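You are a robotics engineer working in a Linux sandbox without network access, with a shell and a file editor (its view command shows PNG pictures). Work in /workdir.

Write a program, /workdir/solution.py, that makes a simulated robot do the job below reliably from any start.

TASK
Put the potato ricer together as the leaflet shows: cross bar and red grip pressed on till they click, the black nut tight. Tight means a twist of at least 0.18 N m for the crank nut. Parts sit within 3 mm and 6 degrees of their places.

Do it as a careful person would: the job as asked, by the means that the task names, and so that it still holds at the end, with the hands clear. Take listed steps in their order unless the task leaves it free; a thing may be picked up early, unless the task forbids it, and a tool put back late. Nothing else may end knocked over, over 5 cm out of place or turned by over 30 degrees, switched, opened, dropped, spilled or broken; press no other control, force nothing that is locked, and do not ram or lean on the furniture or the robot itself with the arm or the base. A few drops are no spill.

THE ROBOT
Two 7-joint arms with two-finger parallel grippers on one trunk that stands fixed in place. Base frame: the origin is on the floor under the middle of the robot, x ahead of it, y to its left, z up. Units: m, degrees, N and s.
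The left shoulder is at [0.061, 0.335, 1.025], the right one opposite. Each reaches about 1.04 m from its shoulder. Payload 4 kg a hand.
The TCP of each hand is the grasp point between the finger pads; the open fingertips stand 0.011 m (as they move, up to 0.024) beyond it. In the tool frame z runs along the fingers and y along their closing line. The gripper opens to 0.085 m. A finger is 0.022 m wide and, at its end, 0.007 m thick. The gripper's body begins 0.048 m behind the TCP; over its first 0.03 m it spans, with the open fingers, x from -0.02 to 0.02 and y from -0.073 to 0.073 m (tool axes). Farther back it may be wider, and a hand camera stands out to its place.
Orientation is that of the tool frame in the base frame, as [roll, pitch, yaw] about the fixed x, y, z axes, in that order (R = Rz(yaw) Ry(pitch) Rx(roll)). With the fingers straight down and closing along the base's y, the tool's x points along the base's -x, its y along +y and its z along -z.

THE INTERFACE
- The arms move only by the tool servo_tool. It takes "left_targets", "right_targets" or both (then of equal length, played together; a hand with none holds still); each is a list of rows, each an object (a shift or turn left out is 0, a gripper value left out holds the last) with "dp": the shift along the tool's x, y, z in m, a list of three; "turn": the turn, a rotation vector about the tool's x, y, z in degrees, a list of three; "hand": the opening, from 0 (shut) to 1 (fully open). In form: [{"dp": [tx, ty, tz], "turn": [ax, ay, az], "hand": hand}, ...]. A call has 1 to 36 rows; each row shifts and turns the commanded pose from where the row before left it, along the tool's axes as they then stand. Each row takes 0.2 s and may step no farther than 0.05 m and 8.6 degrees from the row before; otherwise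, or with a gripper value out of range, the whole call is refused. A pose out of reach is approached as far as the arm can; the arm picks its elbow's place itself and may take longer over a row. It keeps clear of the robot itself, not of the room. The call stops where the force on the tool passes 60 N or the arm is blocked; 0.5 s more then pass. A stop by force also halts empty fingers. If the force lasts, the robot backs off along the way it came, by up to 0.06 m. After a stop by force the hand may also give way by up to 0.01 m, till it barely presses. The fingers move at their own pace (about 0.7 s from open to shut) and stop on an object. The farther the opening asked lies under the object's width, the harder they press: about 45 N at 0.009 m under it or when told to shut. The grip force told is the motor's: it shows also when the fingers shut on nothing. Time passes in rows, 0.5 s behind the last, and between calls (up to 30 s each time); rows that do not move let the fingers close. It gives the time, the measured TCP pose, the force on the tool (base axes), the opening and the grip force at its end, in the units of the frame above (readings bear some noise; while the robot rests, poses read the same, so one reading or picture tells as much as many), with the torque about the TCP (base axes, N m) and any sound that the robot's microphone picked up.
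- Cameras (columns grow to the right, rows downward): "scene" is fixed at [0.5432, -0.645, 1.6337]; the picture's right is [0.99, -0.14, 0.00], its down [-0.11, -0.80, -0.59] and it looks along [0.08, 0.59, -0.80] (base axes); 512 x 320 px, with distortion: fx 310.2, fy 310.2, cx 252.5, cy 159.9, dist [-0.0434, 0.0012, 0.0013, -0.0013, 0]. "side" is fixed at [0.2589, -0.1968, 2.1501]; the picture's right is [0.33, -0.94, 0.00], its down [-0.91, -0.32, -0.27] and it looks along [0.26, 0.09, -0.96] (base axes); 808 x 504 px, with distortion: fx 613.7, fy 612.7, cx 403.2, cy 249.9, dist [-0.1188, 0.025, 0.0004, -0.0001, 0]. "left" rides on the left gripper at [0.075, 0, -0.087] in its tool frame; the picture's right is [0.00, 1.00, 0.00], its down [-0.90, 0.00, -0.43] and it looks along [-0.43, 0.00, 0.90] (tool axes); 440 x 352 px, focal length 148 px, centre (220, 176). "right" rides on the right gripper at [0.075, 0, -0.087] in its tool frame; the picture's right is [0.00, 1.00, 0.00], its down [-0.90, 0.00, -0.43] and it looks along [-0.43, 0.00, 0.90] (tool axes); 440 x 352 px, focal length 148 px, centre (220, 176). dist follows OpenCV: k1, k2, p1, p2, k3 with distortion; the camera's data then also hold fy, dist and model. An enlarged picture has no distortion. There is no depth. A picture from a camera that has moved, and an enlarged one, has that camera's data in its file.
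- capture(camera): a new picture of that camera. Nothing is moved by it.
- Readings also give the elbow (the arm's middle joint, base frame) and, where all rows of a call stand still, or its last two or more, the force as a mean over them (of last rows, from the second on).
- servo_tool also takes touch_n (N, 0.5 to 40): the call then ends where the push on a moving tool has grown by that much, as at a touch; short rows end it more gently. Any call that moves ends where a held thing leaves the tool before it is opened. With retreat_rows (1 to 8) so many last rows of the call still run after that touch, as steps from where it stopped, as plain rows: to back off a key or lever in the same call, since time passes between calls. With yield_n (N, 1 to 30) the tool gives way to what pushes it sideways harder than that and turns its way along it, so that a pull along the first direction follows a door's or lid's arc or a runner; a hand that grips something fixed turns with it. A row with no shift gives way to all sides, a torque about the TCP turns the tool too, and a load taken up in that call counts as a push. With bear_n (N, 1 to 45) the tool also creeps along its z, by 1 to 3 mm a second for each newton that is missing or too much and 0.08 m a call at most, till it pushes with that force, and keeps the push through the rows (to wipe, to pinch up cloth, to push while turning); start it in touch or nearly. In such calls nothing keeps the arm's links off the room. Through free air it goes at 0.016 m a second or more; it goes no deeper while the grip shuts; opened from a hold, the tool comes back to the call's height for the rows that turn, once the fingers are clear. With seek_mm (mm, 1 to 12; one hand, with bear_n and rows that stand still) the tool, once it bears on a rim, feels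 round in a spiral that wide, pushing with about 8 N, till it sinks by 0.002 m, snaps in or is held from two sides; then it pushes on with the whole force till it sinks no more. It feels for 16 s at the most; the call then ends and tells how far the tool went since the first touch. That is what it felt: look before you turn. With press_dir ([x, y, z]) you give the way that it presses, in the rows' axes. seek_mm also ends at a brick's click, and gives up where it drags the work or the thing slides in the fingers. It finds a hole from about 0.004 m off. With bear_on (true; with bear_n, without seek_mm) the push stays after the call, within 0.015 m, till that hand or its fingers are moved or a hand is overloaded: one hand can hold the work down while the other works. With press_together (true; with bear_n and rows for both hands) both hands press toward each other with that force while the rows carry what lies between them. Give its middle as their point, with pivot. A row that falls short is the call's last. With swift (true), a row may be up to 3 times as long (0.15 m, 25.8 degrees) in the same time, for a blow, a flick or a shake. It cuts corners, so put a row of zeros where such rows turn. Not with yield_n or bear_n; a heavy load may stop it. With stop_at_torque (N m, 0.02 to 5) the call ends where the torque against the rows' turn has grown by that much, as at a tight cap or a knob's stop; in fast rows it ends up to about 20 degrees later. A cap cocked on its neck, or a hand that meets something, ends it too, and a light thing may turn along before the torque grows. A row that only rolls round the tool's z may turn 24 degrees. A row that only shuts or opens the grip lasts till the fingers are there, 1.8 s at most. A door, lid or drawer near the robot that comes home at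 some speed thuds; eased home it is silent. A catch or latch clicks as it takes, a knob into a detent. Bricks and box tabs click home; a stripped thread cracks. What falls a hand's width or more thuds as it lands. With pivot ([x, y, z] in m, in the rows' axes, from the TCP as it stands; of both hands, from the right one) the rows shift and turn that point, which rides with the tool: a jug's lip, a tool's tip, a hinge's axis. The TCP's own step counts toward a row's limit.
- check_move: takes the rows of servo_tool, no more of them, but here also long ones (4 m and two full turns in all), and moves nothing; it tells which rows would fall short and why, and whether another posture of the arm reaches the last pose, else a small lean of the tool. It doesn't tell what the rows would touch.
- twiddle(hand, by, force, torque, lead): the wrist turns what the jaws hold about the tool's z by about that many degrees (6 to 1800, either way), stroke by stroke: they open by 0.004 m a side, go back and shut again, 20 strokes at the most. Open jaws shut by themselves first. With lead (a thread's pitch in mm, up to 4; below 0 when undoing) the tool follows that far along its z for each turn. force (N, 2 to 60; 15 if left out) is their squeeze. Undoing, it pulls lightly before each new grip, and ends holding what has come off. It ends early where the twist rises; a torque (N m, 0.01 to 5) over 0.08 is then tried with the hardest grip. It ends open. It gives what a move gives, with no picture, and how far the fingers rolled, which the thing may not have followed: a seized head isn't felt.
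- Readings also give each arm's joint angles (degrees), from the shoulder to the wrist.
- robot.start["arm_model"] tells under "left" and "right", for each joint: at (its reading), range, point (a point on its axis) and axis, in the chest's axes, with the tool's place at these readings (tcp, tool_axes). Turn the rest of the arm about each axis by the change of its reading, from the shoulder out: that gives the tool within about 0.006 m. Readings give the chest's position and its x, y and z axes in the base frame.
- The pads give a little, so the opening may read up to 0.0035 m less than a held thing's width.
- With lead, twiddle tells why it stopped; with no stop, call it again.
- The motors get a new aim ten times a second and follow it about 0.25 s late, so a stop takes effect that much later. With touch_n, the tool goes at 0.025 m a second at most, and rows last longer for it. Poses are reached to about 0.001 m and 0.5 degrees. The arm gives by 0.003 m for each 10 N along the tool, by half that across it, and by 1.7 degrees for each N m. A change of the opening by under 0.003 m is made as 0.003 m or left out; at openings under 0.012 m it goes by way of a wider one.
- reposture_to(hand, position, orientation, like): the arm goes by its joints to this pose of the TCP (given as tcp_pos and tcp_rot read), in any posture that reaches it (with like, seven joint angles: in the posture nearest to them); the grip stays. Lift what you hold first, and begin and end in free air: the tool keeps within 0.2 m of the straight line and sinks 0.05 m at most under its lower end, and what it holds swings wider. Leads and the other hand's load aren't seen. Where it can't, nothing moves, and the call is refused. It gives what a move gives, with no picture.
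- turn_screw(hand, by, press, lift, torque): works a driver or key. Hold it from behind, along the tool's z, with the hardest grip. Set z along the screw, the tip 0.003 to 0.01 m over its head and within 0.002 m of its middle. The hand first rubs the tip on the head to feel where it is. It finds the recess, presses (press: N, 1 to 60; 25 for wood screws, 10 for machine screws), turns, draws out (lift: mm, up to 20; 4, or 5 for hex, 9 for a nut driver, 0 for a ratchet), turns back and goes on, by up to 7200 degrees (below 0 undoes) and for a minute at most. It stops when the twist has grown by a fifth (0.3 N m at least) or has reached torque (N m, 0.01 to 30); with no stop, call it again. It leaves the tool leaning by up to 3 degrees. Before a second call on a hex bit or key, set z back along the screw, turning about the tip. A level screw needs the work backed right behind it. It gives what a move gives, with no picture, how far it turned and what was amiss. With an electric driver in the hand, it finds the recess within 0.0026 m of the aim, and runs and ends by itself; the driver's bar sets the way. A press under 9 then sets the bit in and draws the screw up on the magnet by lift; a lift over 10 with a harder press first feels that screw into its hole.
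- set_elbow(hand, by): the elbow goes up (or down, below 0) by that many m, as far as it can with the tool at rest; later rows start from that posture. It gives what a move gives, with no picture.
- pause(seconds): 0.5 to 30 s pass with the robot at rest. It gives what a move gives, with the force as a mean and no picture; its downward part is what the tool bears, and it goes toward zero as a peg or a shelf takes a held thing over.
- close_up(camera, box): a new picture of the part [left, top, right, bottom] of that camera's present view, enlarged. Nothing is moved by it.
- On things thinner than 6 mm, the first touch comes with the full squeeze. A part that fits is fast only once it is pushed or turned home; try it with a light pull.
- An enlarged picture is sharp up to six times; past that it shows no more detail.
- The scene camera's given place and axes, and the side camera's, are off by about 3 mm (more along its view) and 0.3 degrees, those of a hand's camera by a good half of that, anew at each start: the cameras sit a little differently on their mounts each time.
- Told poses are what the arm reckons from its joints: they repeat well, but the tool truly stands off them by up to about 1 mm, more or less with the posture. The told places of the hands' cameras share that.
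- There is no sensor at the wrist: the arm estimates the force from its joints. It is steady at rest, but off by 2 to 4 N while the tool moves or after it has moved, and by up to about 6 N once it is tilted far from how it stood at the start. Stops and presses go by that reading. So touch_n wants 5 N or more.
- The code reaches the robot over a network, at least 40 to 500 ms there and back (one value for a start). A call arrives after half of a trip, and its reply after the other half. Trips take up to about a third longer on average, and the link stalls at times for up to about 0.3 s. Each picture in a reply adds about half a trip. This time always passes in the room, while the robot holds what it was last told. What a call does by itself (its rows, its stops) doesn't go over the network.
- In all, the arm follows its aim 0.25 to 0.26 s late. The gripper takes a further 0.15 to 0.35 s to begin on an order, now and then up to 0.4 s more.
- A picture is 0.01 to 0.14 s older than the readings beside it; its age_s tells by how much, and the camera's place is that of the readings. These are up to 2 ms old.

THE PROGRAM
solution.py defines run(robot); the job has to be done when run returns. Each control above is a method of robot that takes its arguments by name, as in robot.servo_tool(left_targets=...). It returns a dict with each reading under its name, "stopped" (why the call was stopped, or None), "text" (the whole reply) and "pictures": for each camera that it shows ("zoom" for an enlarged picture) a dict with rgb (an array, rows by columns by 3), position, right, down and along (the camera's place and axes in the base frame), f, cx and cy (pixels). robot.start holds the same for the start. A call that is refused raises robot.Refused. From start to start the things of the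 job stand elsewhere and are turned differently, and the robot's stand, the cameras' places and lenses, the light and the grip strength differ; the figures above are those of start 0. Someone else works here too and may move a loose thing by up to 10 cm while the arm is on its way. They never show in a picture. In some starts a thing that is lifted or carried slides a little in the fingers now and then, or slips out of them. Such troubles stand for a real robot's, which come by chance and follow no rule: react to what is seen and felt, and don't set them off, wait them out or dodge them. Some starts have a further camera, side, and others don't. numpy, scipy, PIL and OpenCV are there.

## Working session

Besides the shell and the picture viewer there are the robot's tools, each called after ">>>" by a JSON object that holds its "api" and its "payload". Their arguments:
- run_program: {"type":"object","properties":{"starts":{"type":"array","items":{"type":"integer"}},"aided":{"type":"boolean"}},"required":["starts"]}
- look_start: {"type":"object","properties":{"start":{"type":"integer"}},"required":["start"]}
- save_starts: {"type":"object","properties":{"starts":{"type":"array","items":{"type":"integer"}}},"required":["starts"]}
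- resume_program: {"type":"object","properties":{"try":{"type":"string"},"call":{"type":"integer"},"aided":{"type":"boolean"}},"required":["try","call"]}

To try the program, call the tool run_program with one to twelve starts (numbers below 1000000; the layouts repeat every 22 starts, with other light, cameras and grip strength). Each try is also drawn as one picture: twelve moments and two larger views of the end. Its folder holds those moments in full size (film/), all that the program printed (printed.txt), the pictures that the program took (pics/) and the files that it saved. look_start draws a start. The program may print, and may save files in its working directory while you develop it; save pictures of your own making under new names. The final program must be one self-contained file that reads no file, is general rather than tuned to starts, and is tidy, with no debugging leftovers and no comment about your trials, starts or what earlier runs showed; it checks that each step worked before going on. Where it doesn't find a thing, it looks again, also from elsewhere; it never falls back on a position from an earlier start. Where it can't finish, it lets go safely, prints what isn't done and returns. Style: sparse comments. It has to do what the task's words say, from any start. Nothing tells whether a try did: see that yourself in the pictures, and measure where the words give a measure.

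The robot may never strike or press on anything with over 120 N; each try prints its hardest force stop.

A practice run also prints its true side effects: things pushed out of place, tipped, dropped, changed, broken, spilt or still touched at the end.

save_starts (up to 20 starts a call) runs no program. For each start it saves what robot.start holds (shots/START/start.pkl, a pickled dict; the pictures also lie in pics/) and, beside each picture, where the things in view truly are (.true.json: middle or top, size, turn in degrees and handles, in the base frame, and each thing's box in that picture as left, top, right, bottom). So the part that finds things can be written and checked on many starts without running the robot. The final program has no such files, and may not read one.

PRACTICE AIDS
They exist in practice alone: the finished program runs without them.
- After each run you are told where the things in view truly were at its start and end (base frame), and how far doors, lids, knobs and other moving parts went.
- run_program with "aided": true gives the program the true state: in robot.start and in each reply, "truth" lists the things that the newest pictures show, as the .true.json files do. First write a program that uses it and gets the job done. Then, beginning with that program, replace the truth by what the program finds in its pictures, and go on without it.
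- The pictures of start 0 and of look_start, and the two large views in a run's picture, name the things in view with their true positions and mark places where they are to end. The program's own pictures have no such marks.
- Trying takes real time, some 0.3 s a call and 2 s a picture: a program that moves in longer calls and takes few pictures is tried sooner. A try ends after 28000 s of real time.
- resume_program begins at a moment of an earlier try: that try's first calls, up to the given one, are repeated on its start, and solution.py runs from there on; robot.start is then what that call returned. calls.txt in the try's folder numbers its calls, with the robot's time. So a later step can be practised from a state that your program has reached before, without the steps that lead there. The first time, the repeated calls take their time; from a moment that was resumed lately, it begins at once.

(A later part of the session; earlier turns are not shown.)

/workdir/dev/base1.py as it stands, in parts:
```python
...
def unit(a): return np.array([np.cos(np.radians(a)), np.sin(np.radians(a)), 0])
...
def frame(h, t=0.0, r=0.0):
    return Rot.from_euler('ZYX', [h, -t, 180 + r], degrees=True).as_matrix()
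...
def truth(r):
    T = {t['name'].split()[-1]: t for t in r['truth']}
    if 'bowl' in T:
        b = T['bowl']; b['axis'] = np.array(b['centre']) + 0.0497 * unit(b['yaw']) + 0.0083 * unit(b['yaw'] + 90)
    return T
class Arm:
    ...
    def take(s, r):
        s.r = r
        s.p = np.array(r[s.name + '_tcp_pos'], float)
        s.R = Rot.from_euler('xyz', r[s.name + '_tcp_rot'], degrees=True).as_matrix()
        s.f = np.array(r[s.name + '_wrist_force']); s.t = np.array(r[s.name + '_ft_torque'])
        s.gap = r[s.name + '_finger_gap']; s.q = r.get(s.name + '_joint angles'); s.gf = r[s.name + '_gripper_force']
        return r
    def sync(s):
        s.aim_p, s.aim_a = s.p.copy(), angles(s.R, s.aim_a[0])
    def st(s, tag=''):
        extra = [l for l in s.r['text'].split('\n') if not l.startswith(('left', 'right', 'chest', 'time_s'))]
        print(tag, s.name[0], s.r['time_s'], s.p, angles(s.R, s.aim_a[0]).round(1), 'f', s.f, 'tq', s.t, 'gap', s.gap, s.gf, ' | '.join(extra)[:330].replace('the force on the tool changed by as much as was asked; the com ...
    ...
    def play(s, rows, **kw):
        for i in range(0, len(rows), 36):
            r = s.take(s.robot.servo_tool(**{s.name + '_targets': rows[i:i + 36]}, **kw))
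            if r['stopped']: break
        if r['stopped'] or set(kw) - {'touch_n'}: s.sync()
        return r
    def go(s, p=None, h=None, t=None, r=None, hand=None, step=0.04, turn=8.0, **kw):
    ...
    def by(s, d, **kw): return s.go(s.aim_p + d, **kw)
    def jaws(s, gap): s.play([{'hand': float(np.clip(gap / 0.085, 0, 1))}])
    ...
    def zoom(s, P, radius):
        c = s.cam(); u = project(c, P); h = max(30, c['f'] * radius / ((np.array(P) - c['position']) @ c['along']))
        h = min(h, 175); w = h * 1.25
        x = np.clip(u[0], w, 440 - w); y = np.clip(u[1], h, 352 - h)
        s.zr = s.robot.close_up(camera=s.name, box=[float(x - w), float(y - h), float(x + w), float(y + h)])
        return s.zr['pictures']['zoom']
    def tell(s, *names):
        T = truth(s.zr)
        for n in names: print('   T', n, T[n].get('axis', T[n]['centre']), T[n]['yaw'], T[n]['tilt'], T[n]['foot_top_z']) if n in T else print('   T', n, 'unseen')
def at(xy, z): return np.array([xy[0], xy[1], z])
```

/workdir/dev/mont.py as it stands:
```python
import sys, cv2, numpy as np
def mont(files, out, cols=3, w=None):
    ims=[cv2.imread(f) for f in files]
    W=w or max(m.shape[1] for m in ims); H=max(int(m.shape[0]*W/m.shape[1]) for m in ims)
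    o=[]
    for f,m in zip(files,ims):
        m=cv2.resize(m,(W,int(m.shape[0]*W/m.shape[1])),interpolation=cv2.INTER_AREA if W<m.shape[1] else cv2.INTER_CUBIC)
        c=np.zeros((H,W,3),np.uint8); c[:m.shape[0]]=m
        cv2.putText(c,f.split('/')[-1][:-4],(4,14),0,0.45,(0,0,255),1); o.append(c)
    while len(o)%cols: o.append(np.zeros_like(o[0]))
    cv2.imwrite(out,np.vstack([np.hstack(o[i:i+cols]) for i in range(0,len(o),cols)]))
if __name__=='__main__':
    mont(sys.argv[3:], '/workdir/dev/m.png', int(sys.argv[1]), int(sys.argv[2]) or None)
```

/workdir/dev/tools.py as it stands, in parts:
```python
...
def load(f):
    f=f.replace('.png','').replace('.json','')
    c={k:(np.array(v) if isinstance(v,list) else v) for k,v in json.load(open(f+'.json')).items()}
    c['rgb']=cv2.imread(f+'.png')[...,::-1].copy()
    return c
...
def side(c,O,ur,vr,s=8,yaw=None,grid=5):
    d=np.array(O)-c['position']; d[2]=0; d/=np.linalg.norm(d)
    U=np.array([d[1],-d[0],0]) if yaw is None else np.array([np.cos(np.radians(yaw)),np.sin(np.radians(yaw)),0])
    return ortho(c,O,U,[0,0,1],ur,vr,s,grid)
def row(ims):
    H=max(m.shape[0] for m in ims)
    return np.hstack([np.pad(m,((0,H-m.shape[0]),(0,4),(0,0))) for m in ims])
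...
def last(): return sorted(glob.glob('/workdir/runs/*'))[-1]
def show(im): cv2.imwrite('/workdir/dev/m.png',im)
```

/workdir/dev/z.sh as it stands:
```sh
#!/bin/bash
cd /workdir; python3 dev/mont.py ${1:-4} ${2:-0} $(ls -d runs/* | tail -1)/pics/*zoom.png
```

>>> {"api": "resume_program", "payload": {"try": "008_start7", "call": 57, "aided": true}}

```text
start 7: the program ran to its end; ended at 136 s after 39 calls; force stops 0; side effects: ricer nut is still touched; picture: runs/010_start7/film.png
truly, at the start (base frame, m): ricer bowl middle [0.618, 0.072, 0.792], turned -91.0 degrees; sieve disc middle [0.619, -0.456, 0.751], turned 154.0 degrees; pressing paddle middle [0.752, -0.241, 0.794], turned 75.0 degrees; coil spring middle [0.632, -0.183, 0.76], turned 121.0 degrees; crank arm middle [0.746, 0.302, 0.754], turned 69.0 degrees; cross bar middle [0.598, 0.271, 0.752], turned -98.0 degrees; crank nut middle [0.78, -0.055, 0.749], turned 131.0 degrees; crank grip middle [0.535, 0.296, 0.753], turned 128.0 degrees
truly, at the end (base frame, m): ricer bowl middle [0.618, 0.072, 0.792], turned -91.0 degrees; sieve disc middle [0.626, 0.022, 0.781], turned 174.0 degrees; pressing paddle middle [0.626, 0.021, 0.827], turned 92.0 degrees; coil spring middle [0.627, 0.021, 0.821], turned 122.0 degrees; crank arm middle [0.724, 0.27, 0.754], turned 63.0 degrees; cross bar middle [0.626, 0.021, 0.845], turned -91.0 degrees; crank nut middle [0.626, 0.021, 0.886], turned 130.0 degrees; crank grip middle [0.535, 0.296, 0.753], turned 128.0 degrees; potato ricer leaflet middle [0.99, 0.005, 0.873], turned -104.0 degrees
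   T bar [0.626, 0.021, 0.845] -91.0 0 [0.833, 0.857]
   T paddle [0.626, 0.022, 0.827] 92.0 0 [0.773, 0.882]
arm held l 91.9 [0.7334 0.2703 0.7667] [69.1 -0.   0.2] f [-1.1 -0.3  0.6] tq [-0.12 -0.03 -0.02] gap 0.022 36.7 
   T arm [0.746, 0.303, 0.754] 68.0 0 [0.74, 0.768]
!! go [0.66 0.2  0.93] l 94.5 [0.6779 0.2174 0.9126] [69.1  0.2  0.2] f [-2.7 -0.6  0.3] tq [ 0.15 -0.42  0.  ] gap 0.0 26.8 heard: thud | stopped in row 4 (left hand): the held thing left the tool; the commanded pose is now the measured one
   T arm [0.724, 0.27, 0.754] 63.0 0 [0.74, 0.768]
   T paddle [0.626, 0.022, 0.827] 92.0 0 [0.773, 0.882]
arm down l 102.5 [0.6263 0.0217 0.9064] [-87.8   0.3   0.5] f [-1.6 -1.   1.3] tq [ 0.02 -0.17  0.17] gap 0.0 26.6 stopped in row 12 (left hand): touch
   T arm [0.724, 0.27, 0.754] 63.0 0 [0.74, 0.768]
   T paddle [0.626, 0.022, 0.827] 92.0 0 [0.773, 0.882]
   T bar [0.626, 0.021, 0.845] -91.0 0 [0.833, 0.857]
bear l 104.3 [0.6268 0.0214 0.9063] [-87.8   0.5   0.8] f [-3.5 -0.5  9.6] tq [ 0.1  -0.04  0.04] gap 0.0 26.9 
   T arm [0.724, 0.27, 0.754] 63.0 0 [0.74, 0.768]
   T paddle [0.626, 0.022, 0.827] 92.0 0 [0.773, 0.882]
   T bar [0.626, 0.021, 0.845] -91.0 0 [0.833, 0.857]
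   T arm [0.724, 0.27, 0.754] 63.0 0 [0.74, 0.768]
   T paddle [0.626, 0.022, 0.827] 92.0 0 [0.773, 0.882]
   T bar [0.626, 0.021, 0.845] -91.0 0 [0.833, 0.857]
nut held r 117.4 [ 0.7755 -0.0572  0.7692] [21.2 20.  -0.1] f [ 1.2 -1.   1. ] tq [-0.18  0.44  0.09] gap 0.0291 37.4 
   T nut [0.78, -0.055, 0.749] 131.0 0 [0.74, 0.758]
   T nut [0.705, -0.198, 0.749] 131.0 0 [0.74, 0.758]
nut held r 128.0 [ 0.7043 -0.1982  0.768 ] [20.9 -0.   0. ] f [ 0.7 -0.4  1.6] tq [0.06 0.24 0.05] gap 0.0291 36.5 
   T nut [0.626, 0.022, 0.901] 131.0 0 [0.892, 0.91]
   T paddle [0.626, 0.022, 0.827] 92.0 0 [0.773, 0.882]
nut down r 135.6 [0.6259 0.021  0.9048] [20.9 -0.   0. ] f [0.7 0.6 0.8] tq [-0.11  0.22 -0.02] gap 0.0291 36.2 stopped in row 12 (right hand): touch
   T nut [0.626, 0.021, 0.886] 130.0 0 [0.877, 0.895]
   T paddle [0.626, 0.021, 0.827] 92.0 0 [0.773, 0.882]
   T arm [0.724, 0.27, 0.754] 63.0 0 [0.74, 0.768]
```

```bash
cd /workdir; ls runs | tail -1; tail -1 $(ls -d runs/* | tail -1)/calls.txt
```

```text
010_start7
96 135.7 s close_up
```

```bash
cd /workdir
grep -n "94.5" runs/010_start7/calls.txt
cat > dev/e7.py <<'E'
def run(robot):
    L, R = Arm(robot, 'left'), Arm(robot, 'right')
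    B = np.array([0.626, 0.022]); by = -91
    d = np.array([0.724, 0.27, 0]) - 0.034 * unit(63)
    L.go(at(d, 0.88), h=63, t=0, r=0, hand=0.5); L.go(at(d, 0.7665)); L.jaws(0); L.st('arm held'); L.zoom(at(d, 0.75), 0.03); L.tell('arm')
    L.go(at(d, 0.86)); L.go([0.66, 0.2, 0.93]); L.go(at(B, 0.92), h=-88); L.zoom(at(B, 0.89), 0.02); L.tell('arm', 'paddle')
    if L.gap < 0.01: return
    L.go(at(B, 0.88), step=0.002, touch_n=6); L.st('arm down'); L.zoom(at(B, 0.87), 0.02); L.tell('arm', 'paddle', 'bar')
    L.play([{}] * 5, bear_n=10); L.st('bear'); L.zoom(at(B, 0.87), 0.02); L.tell('arm', 'paddle', 'bar')
    L.jaws(0.04); L.go(at(B, 0.93), t=0, r=0); L.zoom(at(B, 0.87), 0.05); L.tell('arm', 'paddle', 'bar')
    L.go([0.5, 0.33, 0.98], h=0)
    d = np.array([0.78, -0.055])
    R.go(at(d, 0.93), h=21, t=20, hand=0.6); R.go(at(d, 0.77) - 0.005 * unit(21)); R.jaws(0); R.st('nut held')
    R.by([0, 0, 0.01]); R.go([0.7, -0.2, 0.78]); R.by([0, 0, -0.015], step=0.003, touch_n=5); R.jaws(0.05); R.go([0.7, -0.2, 0.82], t=0); R.zoom([0.7, -0.2, 0.75], 0.03); R.tell('nut')
    d = truth(R.zr)['nut']['centre']
    R.go(at(d, 0.82)); R.go(at(d, 0.768)); R.jaws(0); R.st('nut held'); R.go(at(d, 0.93)); R.go(at(B, 0.92)); R.zoom(at(B, 0.89), 0.03); R.tell('nut', 'paddle')
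    R.go(at(B, 0.89), step=0.002, touch_n=6); R.st('nut down'); R.zoom(at(B, 0.88), 0.03); R.tell('nut', 'paddle', 'arm')
    for i in range(3):
        R.take(robot.twiddle(hand='right', by=720, force=15, torque=0.25, lead=1.0)); R.sync(); R.st('twiddle'); R.zoom(at(B, 0.87), 0.08); R.tell('nut', 'paddle', 'arm', 'bowl')
E
cat dev/base1.py dev/e7.py > solution.py
```

```text
67:67 94.5 s servo_tool
```

>>> {"api": "resume_program", "payload": {"try": "010_start7", "call": 67, "aided": true}}

```text
start 7: the program ran to its end; ended at 109 s after 9 calls; force stops 0; side effects: none; picture: runs/011_start7/film.png
truly, at the start (base frame, m): ricer bowl middle [0.618, 0.072, 0.792], turned -91.0 degrees; sieve disc middle [0.619, -0.456, 0.751], turned 154.0 degrees; pressing paddle middle [0.752, -0.241, 0.794], turned 75.0 degrees; coil spring middle [0.632, -0.183, 0.76], turned 121.0 degrees; crank arm middle [0.746, 0.302, 0.754], turned 69.0 degrees; cross bar middle [0.598, 0.271, 0.752], turned -98.0 degrees; crank nut middle [0.78, -0.055, 0.749], turned 131.0 degrees; crank grip middle [0.535, 0.296, 0.753], turned 128.0 degrees
truly, at the end (base frame, m): ricer bowl middle [0.618, 0.072, 0.792], turned -91.0 degrees; sieve disc middle [0.626, 0.022, 0.781], turned 174.0 degrees; pressing paddle middle [0.626, 0.022, 0.827], turned 92.0 degrees; crank arm middle [0.638, 0.132, 0.754], turned 39.0 degrees; cross bar middle [0.626, 0.021, 0.845], turned -91.0 degrees; crank nut middle [0.78, -0.055, 0.749], turned 131.0 degrees; crank grip middle [0.535, 0.296, 0.753], turned 128.0 degrees; potato ricer leaflet middle [0.99, 0.005, 0.873], turned -104.0 degrees
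arm held l 99.2 [0.7094 0.2396 0.7664] [62.9 -0.  -0.1] f [-2.6 -1.8  0.1] tq [ 0.09 -0.42  0.02] gap 0.0 29.5 
   T arm [0.638, 0.132, 0.754] 39.0 0 [0.74, 0.768]
   T arm [0.638, 0.132, 0.754] 39.0 0 [0.74, 0.768]
   T paddle [0.626, 0.022, 0.827] 92.0 0 [0.773, 0.882]
```

```bash
cd /workdir; dev/z.sh 4 400; ls runs | tail -1; head -12 $(ls -d runs/* | tail -1)/printed.txt; tail -8 $(ls -d runs/* | tail -1)/calls.txt
```

```text
011_start7
arm held l 99.2 [0.7094 0.2396 0.7664] [62.9 -0.  -0.1] f [-2.6 -1.8  0.1] tq [ 0.09 -0.42  0.02] gap 0.0 29.5 
   T arm [0.638, 0.132, 0.754] 39.0 0 [0.74, 0.768]
   T arm [0.638, 0.132, 0.754] 39.0 0 [0.74, 0.768]
   T paddle [0.626, 0.022, 0.827] 92.0 0 [0.773, 0.882]
69 97.2 s servo_tool
70 99.2 s servo_tool
71 99.5 s close_up
72 101.5 s servo_tool
73 103.4 s servo_tool
74 104.2 s servo_tool
75 108.6 s servo_tool
76 108.8 s close_up
```

```bash
cd /workdir; ls runs/011_start7/film runs/011_start7/pics | tr '\n' ' '; sed -n 60,70p runs/011_start7/calls.txt; sed -n 60,68p runs/010_start7/calls.txt; python3 dev/mont.py 4 400 runs/011_start7/film/*.png
```

```text
runs/011_start7/film: 00_83s.png 01_83s.png 02_89s.png 03_89s.png 04_95s.png 05_95s.png 06_101s.png 07_101s.png 08_109s.png 09_109s.png 10_109s.png 11_109s.png  runs/011_start7/pics: 090_zoom.json 090_zoom.png 097_zoom.json 097_zoom.png 60 86.9 s servo_tool
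61 87.0 s close_up
62 89.1 s servo_tool
63 90.3 s servo_tool
64 91.9 s servo_tool
65 92.0 s close_up
66 93.3 s servo_tool
67 94.7 s servo_tool
68 95.9 s servo_tool
69 97.2 s servo_tool
70 99.2 s servo_tool
60 86.9 s servo_tool
61 87.0 s close_up
62 89.1 s servo_tool
63 90.3 s servo_tool
64 91.9 s servo_tool
65 92.0 s close_up
66 93.3 s servo_tool
67 94.5 s servo_tool
68 99.2 s servo_tool
```

View /workdir/dev/m.png

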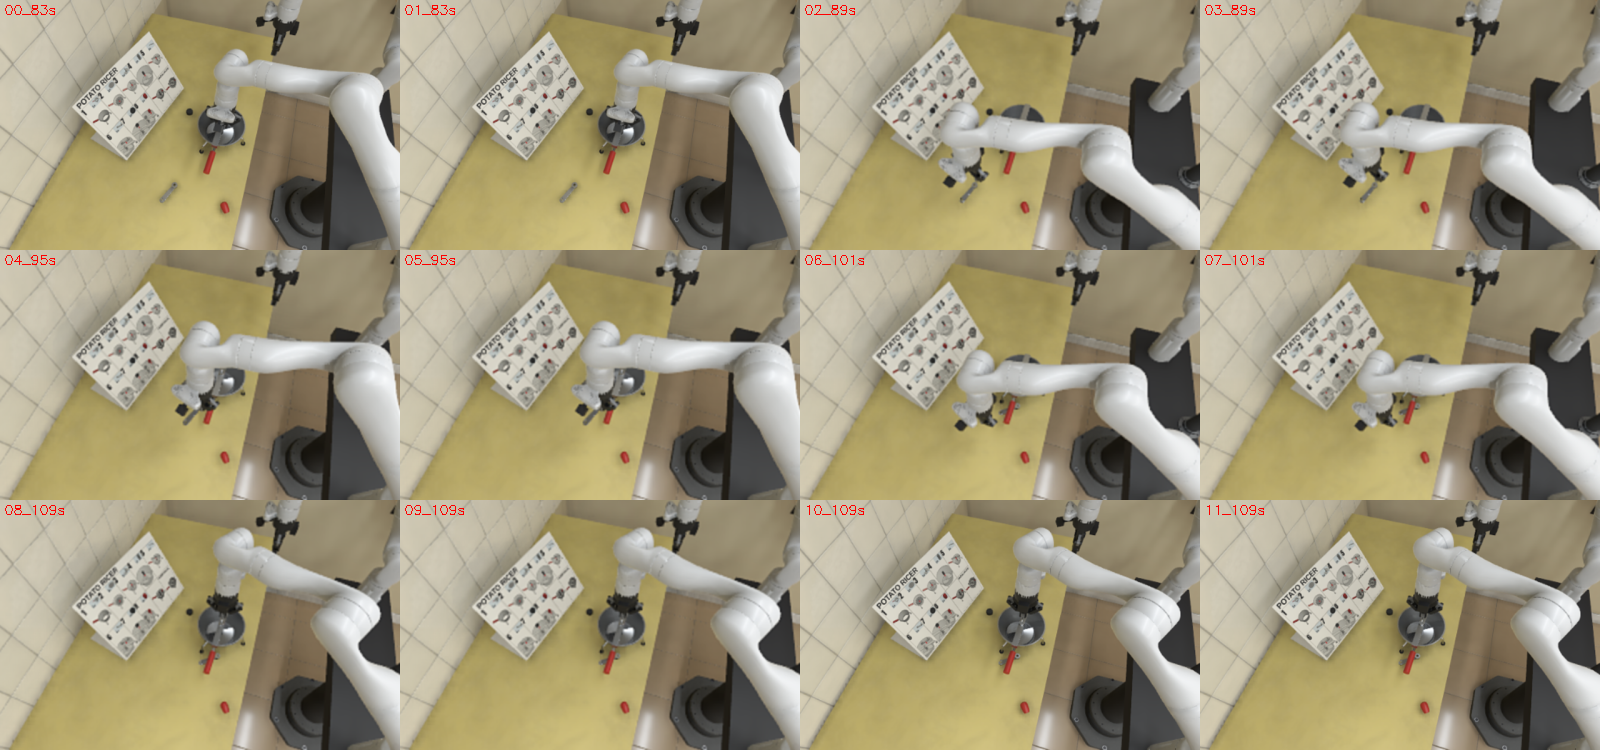

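```bash
cd /workdir
python3 - <<'E'
s=open('dev/e7.py').read().split('\n')
s=[l for i,l in enumerate(s) if i not in (3,4)]
s='\n'.join(s).replace("L.go(at(d, 0.86)); L.go([0.66, 0.2, 0.93]); L.go(at(B, 0.92), h=-88)","L.go(at(B, 0.92), h=-88, t=0, r=0)")
open('dev/e7.py','w').write(s)
E
cat dev/base1.py dev/e7.py > solution.py
```

```text
(no output)
```

>>> {"api": "resume_program", "payload": {"try": "010_start7", "call": 67, "aided": true}}

```text
start 7: the program ran to its end; ended at 318 s after 34 calls; force stops 0; side effects: none; picture: runs/012_start7/film.png
truly, at the start (base frame, m): ricer bowl middle [0.618, 0.072, 0.792], turned -91.0 degrees; sieve disc middle [0.619, -0.456, 0.751], turned 154.0 degrees; pressing paddle middle [0.752, -0.241, 0.794], turned 75.0 degrees; coil spring middle [0.632, -0.183, 0.76], turned 121.0 degrees; crank arm middle [0.746, 0.302, 0.754], turned 69.0 degrees; cross bar middle [0.598, 0.271, 0.752], turned -98.0 degrees; crank nut middle [0.78, -0.055, 0.749], turned 131.0 degrees; crank grip middle [0.535, 0.296, 0.753], turned 128.0 degrees
truly, at the end (base frame, m): ricer bowl middle [0.618, 0.071, 0.792], turned -91.0 degrees; sieve disc middle [0.625, 0.022, 0.781], turned 173.0 degrees; pressing paddle middle [0.625, 0.021, 0.827], turned 136.0 degrees; coil spring middle [0.626, 0.021, 0.821], turned 165.0 degrees; crank arm middle [0.65, -0.003, 0.87], turned -44.0 degrees; cross bar middle [0.625, 0.021, 0.845], turned -91.0 degrees; crank nut middle [0.625, 0.021, 0.885], turned 129.0 degrees; crank grip middle [0.535, 0.296, 0.753], turned 128.0 degrees; potato ricer leaflet middle [0.99, 0.005, 0.873], turned -104.0 degrees
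7] tq [ 0.05 -0.24  0.07] gap 0.022 36.4 stopped in row 21 (left hand): touch
   T arm [0.627, -0.012, 0.873] -89.0 0 [0.859, 0.887]
   T paddle [0.626, 0.022, 0.827] 92.0 0 [0.773, 0.882]
   T bar [0.626, 0.021, 0.845] -91.0 0 [0.833, 0.857]
bear l 106.4 [0.6268 0.022  0.8853] [-88.    0.3   0.5] f [-2.4  0.5  8.8] tq [ 0.15 -0.08  0.16] gap 0.022 36.6 
   T arm [0.627, -0.013, 0.873] -89.0 0 [0.859, 0.887]
   T paddle [0.626, 0.022, 0.827] 92.0 0 [0.773, 0.882]
   T bar [0.626, 0.021, 0.845] -91.0 0 [0.833, 0.857]
   T arm [0.627, -0.013, 0.87] -88.0 5 [0.851, 0.888]
   T paddle [0.626, 0.022, 0.827] 92.0 0 [0.773, 0.882]
   T bar [0.626, 0.021, 0.845] -91.0 0 [0.833, 0.857]
nut held r 119.6 [ 0.775  -0.0567  0.7703] [21.1 20.2  0. ] f [-0.1 -1.1  0.7] tq [ 0.28  0.17 -0.3 ] gap 0.0291 36.9 
   T nut [0.705, -0.198, 0.749] 131.0 0 [0.74, 0.758]
nut held r 130.4 [ 0.7043 -0.1976  0.768 ] [21.1 -0.2  0.1] f [ 0.8 -1.4  0.4] tq [ 0.09  0.06 -0.18] gap 0.0291 36.2 
   T nut [0.627, 0.022, 0.9] 130.0 0 [0.891, 0.909]
   T paddle [0.626, 0.022, 0.827] 92.0 0 [0.773, 0.882]
nut down r 136.9 [0.6259 0.022  0.9047] [21.1 -0.1  0.1] f [ 2.1 -0.6  2. ] tq [ 0.06  0.43 -0.1 ] gap 0.0291 36.4 stopped in row 11 (right hand): touch
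   T nut [0.626, 0.022, 0.886] 130.0 0 [0.877, 0.895]
   T paddle [0.626, 0.022, 0.827] 92.0 0 [0.773, 0.882]
   T arm [0.627, -0.013, 0.87] -88.0 5 [0.852, 0.888]
twiddle r 196.0 [0.6251 0.0217 0.9056] [20.9  0.2  0.4] f [-0.4  0.   0. ] tq [-0.12 -0.24 -0.05] gap 0.044 0.1 fingers rolled: 720.0 | strokes: 6
   T nut [0.625, 0.022, 0.885] 130.0 0 [0.876, 0.895]
   T paddle [0.625, 0.022, 0.827] 108.0 0 [0.773, 0.882]
   T arm [0.636, -0.011, 0.87] -72.0 5 [0.852, 0.888]
   T bowl [0.6254 0.0222 0.792 ] -91.0 0 [0.74, 0.844]
twiddle r 257.7 [0.625  0.0212 0.9068] [21.2  0.3  0.1] f [-0.2 -0.7  0.9] tq [ 0.04 -0.15 -0.03] gap 0.044 0.1 fingers rolled: 720.0 | strokes: 6
   T nut [0.626, 0.021, 0.885] 130.0 0 [0.876, 0.894]
   T paddle [0.626, 0.021, 0.827] 122.0 0 [0.773, 0.882]
   T arm [0.644, -0.008, 0.87] -58.0 5 [0.852, 0.888]
   T bowl [0.6254 0.0212 0.792 ] -91.0 0 [0.74, 0.844]
twiddle r 317.6 [0.6246 0.0218 0.9074] [20.8  0.6  0.9] f [ 0.1 -0.2  0.6] tq [0.01 0.08 0.08] gap 0.044 0.1 fingers rolled: 720.0 | strokes: 6
   T nut [0.625, 0.021, 0.885] 129.0 0 [0.876, 0.894]
   T paddle [0.625, 0.021, 0.827] 136.0 0 [0.773, 0.882]
   T arm [0.65, -0.003, 0.87] -44.0 5 [0.852, 0.888]
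   T bowl [0.6254 0.0212 0.792 ] -91.0 0 [0.74, 0.844]
```

```bash
cd /workdir; dev/z.sh 4 400; ls runs | tail -1; head -12 $(ls -d runs/* | tail -1)/printed.txt; tail -8 $(ls -d runs/* | tail -1)/calls.txt
```

```text
012_start7
   T arm [0.626, -0.013, 0.907] -89.0 0 [0.893, 0.921]
   T paddle [0.626, 0.022, 0.827] 92.0 0 [0.773, 0.882]
arm down l 104.6 [0.6268 0.022  0.8853] [-88.1   0.1   0.3] f [-1.7 -0.4  1.7] tq [ 0.05 -0.24  0.07] gap 0.022 36.4 stopped in row 21 (left hand): touch
   T arm [0.627, -0.012, 0.873] -89.0 0 [0.859, 0.887]
   T paddle [0.626, 0.022, 0.827] 92.0 0 [0.773, 0.882]
   T bar [0.626, 0.021, 0.845] -91.0 0 [0.833, 0.857]
bear l 106.4 [0.6268 0.022  0.8853] [-88.    0.3   0.5] f [-2.4  0.5  8.8] tq [ 0.15 -0.08  0.16] gap 0.022 36.6 
   T arm [0.627, -0.013, 0.873] -89.0 0 [0.859, 0.887]
   T paddle [0.626, 0.022, 0.827] 92.0 0 [0.773, 0.882]
   T bar [0.626, 0.021, 0.845] -91.0 0 [0.833, 0.857]
   T arm [0.627, -0.013, 0.87] -88.0 5 [0.851, 0.888]
   T paddle [0.626, 0.022, 0.827] 92.0 0 [0.773, 0.882]
94 136.9 s servo_tool
95 137.0 s close_up
96 196.0 s twiddle
97 196.1 s close_up
98 257.7 s twiddle
99 257.8 s close_up
100 317.6 s twiddle
101 317.8 s close_up
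```

```bash
cd /workdir
cat > dev/e8.py <<'E'
def run(robot):
    L, R = Arm(robot, 'left'), Arm(robot, 'right')
    B = np.array([0.626, 0.022, 0]); by = -91
    a = 140; F = frame(a, -55)
    tip = at(B + 0.064 * unit(a), 0.878); p = tip - 0.024 * F[:, 2]
    L.go(p - 0.08 * F[:, 2] + 0.03 * Z, h=a, t=-55, hand=0); L.go(p); L.st('post'); print(L.q, R.q)
    L.zoom(at(B, 0.87), 0.08)
    robot.close_up(camera='side', box=[250, 120, 570, 320]); robot.close_up(camera='scene', box=[170, 60, 410, 210])
    for i in range(5):
        R.take(robot.twiddle(hand='right', by=720, force=15, torque=0.25, lead=1.0)); R.sync(); R.st('twiddle'); L.zoom(at(B, 0.875), 0.03); L.tell('nut', 'paddle', 'arm', 'bowl')
        if R.r['fingers rolled'] < 700: break
E
cat dev/base1.py dev/e8.py > solution.py
```

```text
(no output)
```

>>> {"api": "resume_program", "payload": {"try": "012_start7", "call": 95, "aided": true}}

```text
start 7: the program ran to its end; ended at 357 s after 13 calls; force stops 0; side effects: none; picture: runs/013_start7/film.png
truly, at the start (base frame, m): ricer bowl middle [0.618, 0.072, 0.792], turned -91.0 degrees; sieve disc middle [0.619, -0.456, 0.751], turned 154.0 degrees; pressing paddle middle [0.752, -0.241, 0.794], turned 75.0 degrees; coil spring middle [0.632, -0.183, 0.76], turned 121.0 degrees; crank arm middle [0.746, 0.302, 0.754], turned 69.0 degrees; cross bar middle [0.598, 0.271, 0.752], turned -98.0 degrees; crank nut middle [0.78, -0.055, 0.749], turned 131.0 degrees; crank grip middle [0.535, 0.296, 0.753], turned 128.0 degrees
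truly, at the end (base frame, m): ricer bowl middle [0.618, 0.072, 0.792], turned -91.0 degrees; sieve disc middle [0.625, 0.021, 0.781], turned 175.0 degrees; pressing paddle middle [0.625, 0.021, 0.827], turned -35.0 degrees; coil spring middle [0.624, 0.021, 0.821], turned -7.0 degrees; crank arm middle [0.595, 0.036, 0.873], turned 153.0 degrees; cross bar middle [0.626, 0.021, 0.845], turned -91.0 degrees; crank nut middle [0.625, 0.021, 0.88], turned -78.0 degrees; crank grip middle [0.535, 0.296, 0.753], turned 128.0 degrees; potato ricer leaflet middle [0.99, 0.005, 0.873], turned -104.0 degrees
post l 143.3 [0.5617 0.076  0.8904] [139.8 -54.8  -0.1] f [-1.7 -2.1  1.9] tq [0.2  0.02 0.24] gap 0.0 24.3 
[25.6, 34.6, 12.4, 130.6, -144.5, 44.9, -17.9] [30.7, 57.5, -3.2, 39.7, 2.6, 82.8, -11.7]
twiddle r 203.2 [0.6254 0.0218 0.9016] [21.1 -0.3  1.1] f [0.2 0.  0.3] tq [-0.01  0.04 -0.14] gap 0.0431 0.0 fingers rolled: 720.0 | strokes: 6
   T nut [0.626, 0.022, 0.884] 132.0 0 [0.875, 0.893]
   T paddle [0.626, 0.022, 0.827] -29.0 0 [0.773, 0.882]
   T arm [0.595, 0.038, 0.87] 151.0 7 [0.851, 0.889]
   T bowl [0.6254 0.0222 0.792 ] -91.0 0 [0.74, 0.844]
twiddle r 264.9 [0.6257 0.0206 0.9   ] [21.2 -0.5  1.2] f [ 0.6 -0.3  1.5] tq [-0.17  0.29 -0.1 ] gap 0.0437 0.0 fingers rolled: 720.0 | strokes: 6
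   T nut [0.625, 0.021, 0.882] 138.0 0 [0.873, 0.891]
   T paddle [0.625, 0.021, 0.827] -30.0 0 [0.773, 0.882]
   T arm [0.594, 0.038, 0.87] 150.0 6 [0.851, 0.889]
   T bowl [0.6254 0.0222 0.792 ] -91.0 0 [0.74, 0.844]
twiddle r 325.7 [0.6262 0.02   0.8992] [21.  -0.7  1.6] f [ 0.1 -0.1  1.9] tq [-0.14  0.16 -0.23] gap 0.045 0.1 fingers rolled: 720.0 | strokes: 6
   T nut [0.625, 0.022, 0.88] 147.0 0 [0.871, 0.889]
   T paddle [0.625, 0.022, 0.827] -33.0 0 [0.773, 0.882]
   T arm [0.594, 0.037, 0.872] 152.0 2 [0.857, 0.887]
   T bowl [0.6254 0.0222 0.792 ] -91.0 0 [0.74, 0.844]
twiddle r 357.2 [0.6254 0.02   0.8991] [11.2 -1.2  2. ] f [-0.2 -0.9  0.7] tq [ 0.16  0.06 -0.14] gap 0.045 0.0 fingers rolled: 185.0 | strokes: 4 | stopped: the twist at the wrist rose to the torque asked for
   T nut [0.625, 0.021, 0.88] -78.0 0 [0.871, 0.889]
   T paddle [0.625, 0.021, 0.827] -35.0 0 [0.773, 0.882]
   T arm [0.595, 0.036, 0.873] 153.0 0 [0.859, 0.887]
   T bowl [0.6254 0.0222 0.792 ] -91.0 0 [0.74, 0.844]
```

```bash
cd /workdir; dev/z.sh 3 520; ls runs | tail -1; head -5 $(ls -d runs/* | tail -1)/printed.txt; tail -8 $(ls -d runs/* | tail -1)/calls.txt
```

```text
013_start7
post l 143.3 [0.5617 0.076  0.8904] [139.8 -54.8  -0.1] f [-1.7 -2.1  1.9] tq [0.2  0.02 0.24] gap 0.0 24.3 
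[25.6, 34.6, 12.4, 130.6, -144.5, 44.9, -17.9] [30.7, 57.5, -3.2, 39.7, 2.6, 82.8, -11.7]
twiddle r 203.2 [0.6254 0.0218 0.9016] [21.1 -0.3  1.1] f [0.2 0.  0.3] tq [-0.01  0.04 -0.14] gap 0.0431 0.0 fingers rolled: 720.0 | strokes: 6
   T nut [0.626, 0.022, 0.884] 132.0 0 [0.875, 0.893]
   T paddle [0.626, 0.022, 0.827] -29.0 0 [0.773, 0.882]
101 203.2 s twiddle
102 203.4 s close_up
103 264.9 s twiddle
104 265.0 s close_up
105 325.7 s twiddle
106 325.8 s close_up
107 357.2 s twiddle
108 357.4 s close_up
```

View /workdir/dev/m.png

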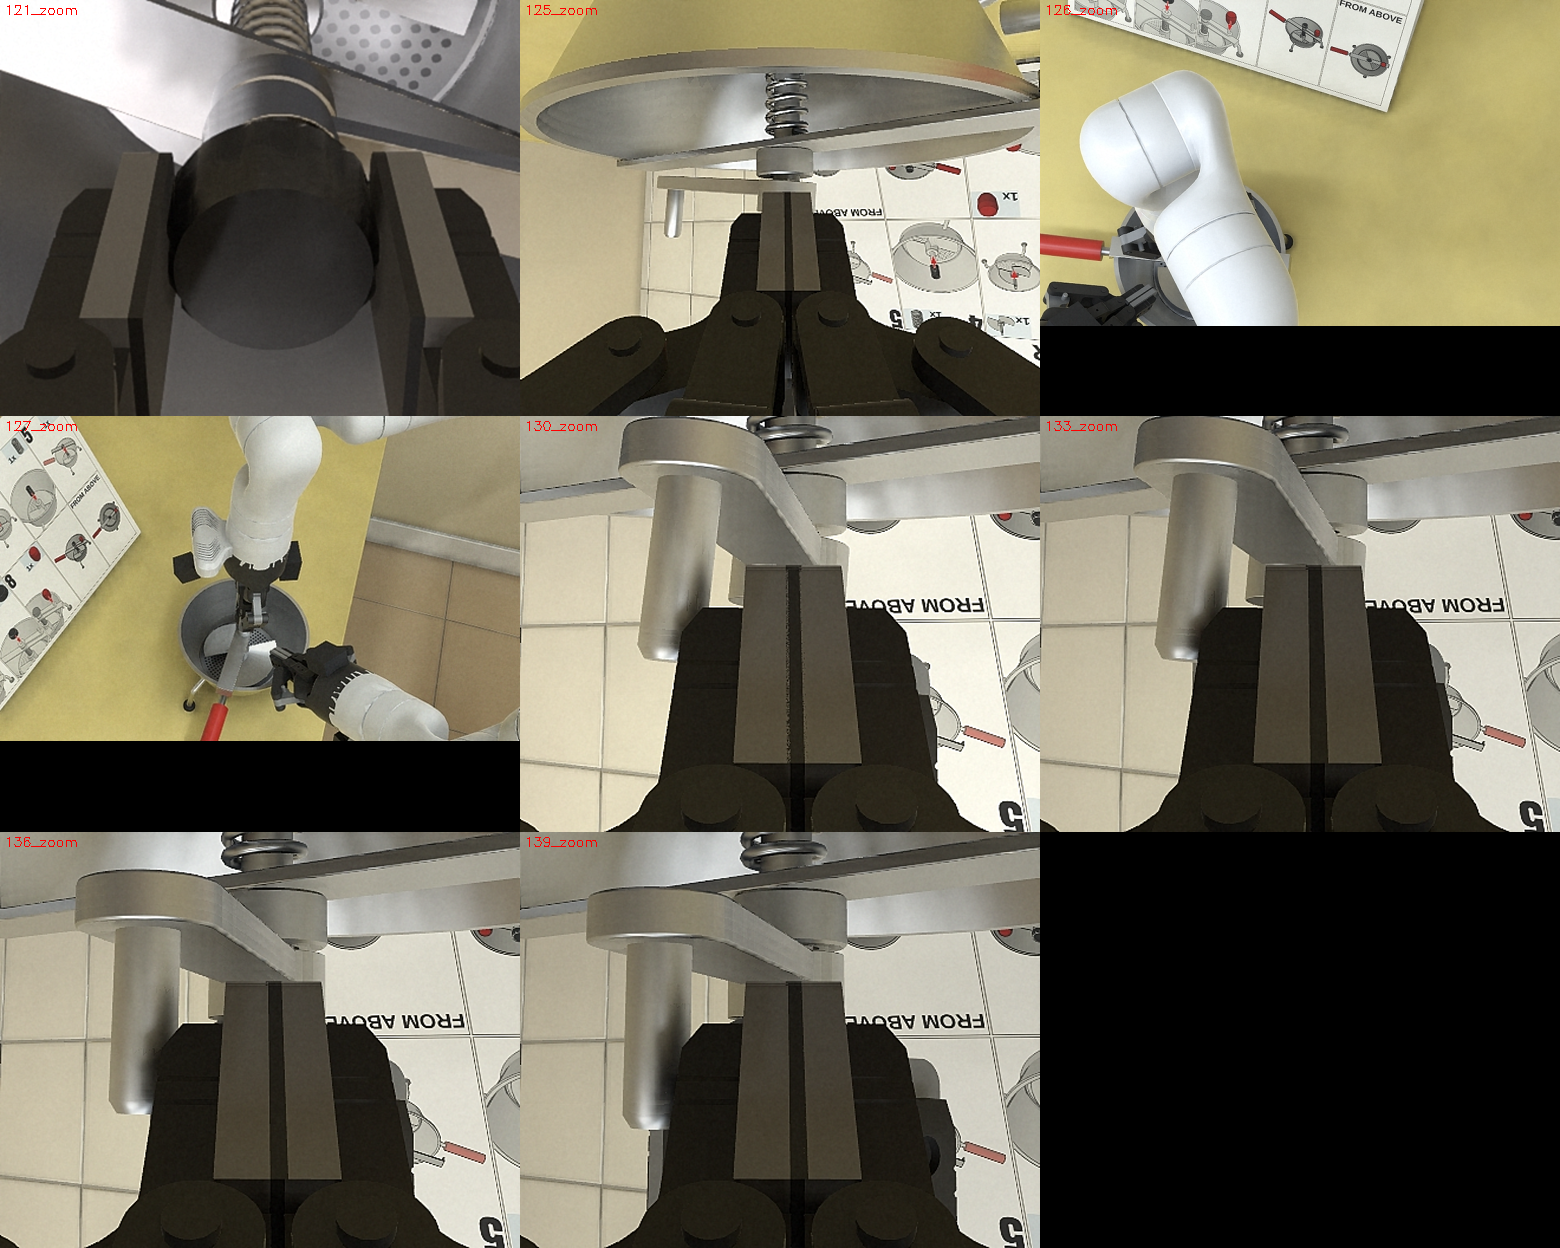

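```bash
cd /workdir
cat > dev/e9.py <<'E'
def run(robot):
    L, R = Arm(robot, 'left'), Arm(robot, 'right')
    B = np.array([0.6255, 0.0215, 0]); by = -91
    R.go(at(B, 0.899), h=41, t=0, r=0); R.jaws(0); R.st('shut'); L.take(R.r); L.st('   post')
    for i in range(9):
        R.go(h=R.aim_a[0] - 4, touch_n=30); R.st('step'); L.take(R.r); print('    post f', L.f, 'nut', truth(R.r)['nut']['yaw'], 'arm', truth(R.r)['arm']['yaw'], 'pad', truth(R.r)['paddle']['yaw'], truth(R.r)['bowl']['centre'])
    R.jaws(0.045); R.go(h=41); R.jaws(0)
    for tq in (0.2, 0.3):
        R.play([{'turn': [0, 0, 3]}] * 12, stop_at_torque=tq); R.st(f'stop {tq}'); L.take(R.r); print('    post f', L.f, 'nut', truth(R.r)['nut']['yaw'], 'arm', truth(R.r)['arm']['yaw'])
    R.jaws(0.045); R.go(at(B, 0.95), h=50)
    L.by(0.08 * unit(140) + 0.03 * Z); L.jaws(0.085); L.go(at(B + 0.17 * unit(140), 1.02), t=-65); L.zoom(at(B, 1.04), 0.15)
    R.go(h=140); L.zoom(at(B, 1.04), 0.15)
E
cat dev/base1.py dev/e9.py > solution.py
```

```text
(no output)
```

>>> {"api": "resume_program", "payload": {"try": "013_start7", "call": 107, "aided": true}}

```text
start 7: the program ran to its end; ended at 385 s after 25 calls; force stops 0; side effects: none; picture: runs/014_start7/film.png
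truly, at the start (base frame, m): ricer bowl middle [0.618, 0.072, 0.792], turned -91.0 degrees; sieve disc middle [0.619, -0.456, 0.751], turned 154.0 degrees; pressing paddle middle [0.752, -0.241, 0.794], turned 75.0 degrees; coil spring middle [0.632, -0.183, 0.76], turned 121.0 degrees; crank arm middle [0.746, 0.302, 0.754], turned 69.0 degrees; cross bar middle [0.598, 0.271, 0.752], turned -98.0 degrees; crank nut middle [0.78, -0.055, 0.749], turned 131.0 degrees; crank grip middle [0.535, 0.296, 0.753], turned 128.0 degrees
truly, at the end (base frame, m): ricer bowl middle [0.618, 0.071, 0.792], turned -91.0 degrees; sieve disc middle [0.625, 0.021, 0.781], turned 175.0 degrees; pressing paddle middle [0.626, 0.021, 0.827], turned -40.0 degrees; coil spring middle [0.625, 0.021, 0.821], turned -12.0 degrees; crank arm middle [0.597, 0.039, 0.873], turned 148.0 degrees; cross bar middle [0.626, 0.021, 0.845], turned -91.0 degrees; crank nut middle [0.625, 0.021, 0.88], turned -112.0 degrees; crank grip middle [0.535, 0.296, 0.753], turned 128.0 degrees; potato ricer leaflet middle [0.99, 0.005, 0.873], turned -104.0 degrees
shut r 360.2 [0.6259 0.0216 0.8991] [41.1 -0.   0. ] f [ 1.3 -1.1  1. ] tq [-0.05  0.32 -0.23] gap 0.0295 37.0 
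   post l 360.2 [0.5615 0.0758 0.8914] [139.8 -54.9  -0.1] f [-1.3 -1.2  1.1] tq [-0.01 -0.05  0.13] gap 0.0 24.8 
step r 361.0 [0.6256 0.0212 0.899 ] [37.5  0.2  0. ] f [2.  0.5 0.8] tq [-0.18  0.06  0.24] gap 0.0295 36.9 
    post f [-0.1  0.5  1.9] nut -81.0 arm 150.0 pad -38.0 [0.618, 0.072, 0.792]
step r 361.9 [0.6258 0.0211 0.899 ] [33.8  0.1  0. ] f [ 0.6 -1.4 -0.2] tq [0.09 0.13 0.16] gap 0.0295 36.6 
    post f [0.6 1.4 2. ] nut -85.0 arm 149.0 pad -39.0 [0.618, 0.072, 0.792]
step r 362.6 [0.6258 0.021  0.899 ] [29.7  0.1  0. ] f [ 1.2 -1.9  0.2] tq [0.08 0.3  0.14] gap 0.0295 36.8 
    post f [0.4 1.1 2.1] nut -89.0 arm 149.0 pad -39.0 [0.618, 0.072, 0.792]
step r 363.5 [0.6258 0.021  0.8988] [25.5  0.2  0.1] f [-0.7 -0.1  0.2] tq [-0.03 -0.23  0.2 ] gap 0.0295 36.0 
    post f [0.8 1.4 1.8] nut -93.0 arm 149.0 pad -39.0 [0.618, 0.072, 0.792]
step r 364.4 [0.6258 0.0209 0.8988] [21.7  0.2  0.1] f [ 0.1 -1.4  1.1] tq [0.03 0.   0.15] gap 0.0295 37.2 
    post f [0.8 1.6 1.9] nut -97.0 arm 149.0 pad -39.0 [0.618, 0.072, 0.792]
step r 365.2 [0.6257 0.0209 0.8988] [17.7  0.2  0.1] f [ 0.2 -3.1  1.6] tq [-0.04  0.01  0.12] gap 0.0295 36.6 
    post f [0.8 1.8 1.8] nut -101.0 arm 149.0 pad -39.0 [0.618, 0.072, 0.792]
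step r 366.0 [0.6257 0.0208 0.8988] [13.6  0.2  0.1] f [ 0.9 -3.8  2.4] tq [-0.03  0.16  0.33] gap 0.0295 36.6 
    post f [0.8 1.9 1.4] nut -105.0 arm 148.0 pad -40.0 [0.618, 0.072, 0.792]
step r 366.8 [0.626  0.0209 0.8987] [9.8 0.2 0. ] f [ 0.1 -3.2  1. ] tq [0.02 0.03 0.27] gap 0.0295 37.2 
    post f [0.9 2.2 1.7] nut -108.0 arm 148.0 pad -40.0 [0.618, 0.072, 0.792]
step r 367.6 [0.6261 0.021  0.8988] [ 5.4 -0.1 -0.2] f [ 1.2 -3.8  0.8] tq [0.15 0.18 0.14] gap 0.0295 36.9 
    post f [-0.9  1.   2.1] nut -107.0 arm 150.0 pad -39.0 [0.618, 0.072, 0.792]
stop 0.2 r 373.0 [0.6255 0.021  0.8993] [38.  -0.1  0.1] f [ 0.  -0.7  0.7] tq [ 0.02  0.1  -0.02] gap 0.0295 36.5 stopped in row 3 (right hand): the torque grew by the amount asked; the commanded pose is now the measured one
    post f [-1.8 -2.7  2.5] nut -107.0 arm 152.0
stop 0.3 r 374.3 [0.6253 0.0207 0.8992] [32.5 -0.1  0.1] f [ 1.1 -1.2  0.5] tq [ 0.    0.29 -0.1 ] gap 0.0295 36.2 stopped in row 4 (right hand): the torque grew by the amount asked; the commanded pose is now the measured one
    post f [-1.4 -2.1  1.2] nut -112.0 arm 148.0
```

```bash
cd /workdir; d=$(ls -d runs/* | tail -1); echo $d; head -8 $d/printed.txt; ls $d/pics; cd dev; python3 -c "
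from tools import *
fs=sorted(glob.glob(last()+'/pics/*zoom.png'))[-2:]
B=np.array([0.6255, 0.0215, 0.95])
show(row([side(load(f),B,(-120,120),(-30,250),2.6,grid=10) for f in fs]))
"
```

```text
runs/014_start7
shut r 360.2 [0.6259 0.0216 0.8991] [41.1 -0.   0. ] f [ 1.3 -1.1  1. ] tq [-0.05  0.32 -0.23] gap 0.0295 37.0 
   post l 360.2 [0.5615 0.0758 0.8914] [139.8 -54.9  -0.1] f [-1.3 -1.2  1.1] tq [-0.01 -0.05  0.13] gap 0.0 24.8 
step r 361.0 [0.6256 0.0212 0.899 ] [37.5  0.2  0. ] f [2.  0.5 0.8] tq [-0.18  0.06  0.24] gap 0.0295 36.9 
    post f [-0.1  0.5  1.9] nut -81.0 arm 150.0 pad -38.0 [0.618, 0.072, 0.792]
step r 361.9 [0.6258 0.0211 0.899 ] [33.8  0.1  0. ] f [ 0.6 -1.4 -0.2] tq [0.09 0.13 0.16] gap 0.0295 36.6 
    post f [0.6 1.4 2. ] nut -85.0 arm 149.0 pad -39.0 [0.618, 0.072, 0.792]
step r 362.6 [0.6258 0.021  0.899 ] [29.7  0.1  0. ] f [ 1.2 -1.9  0.2] tq [0.08 0.3  0.14] gap 0.0295 36.8 
    post f [0.4 1.1 2.1] nut -89.0 arm 149.0 pad -39.0 [0.618, 0.072, 0.792]
163_zoom.json
163_zoom.png
165_zoom.json
165_zoom.png
```

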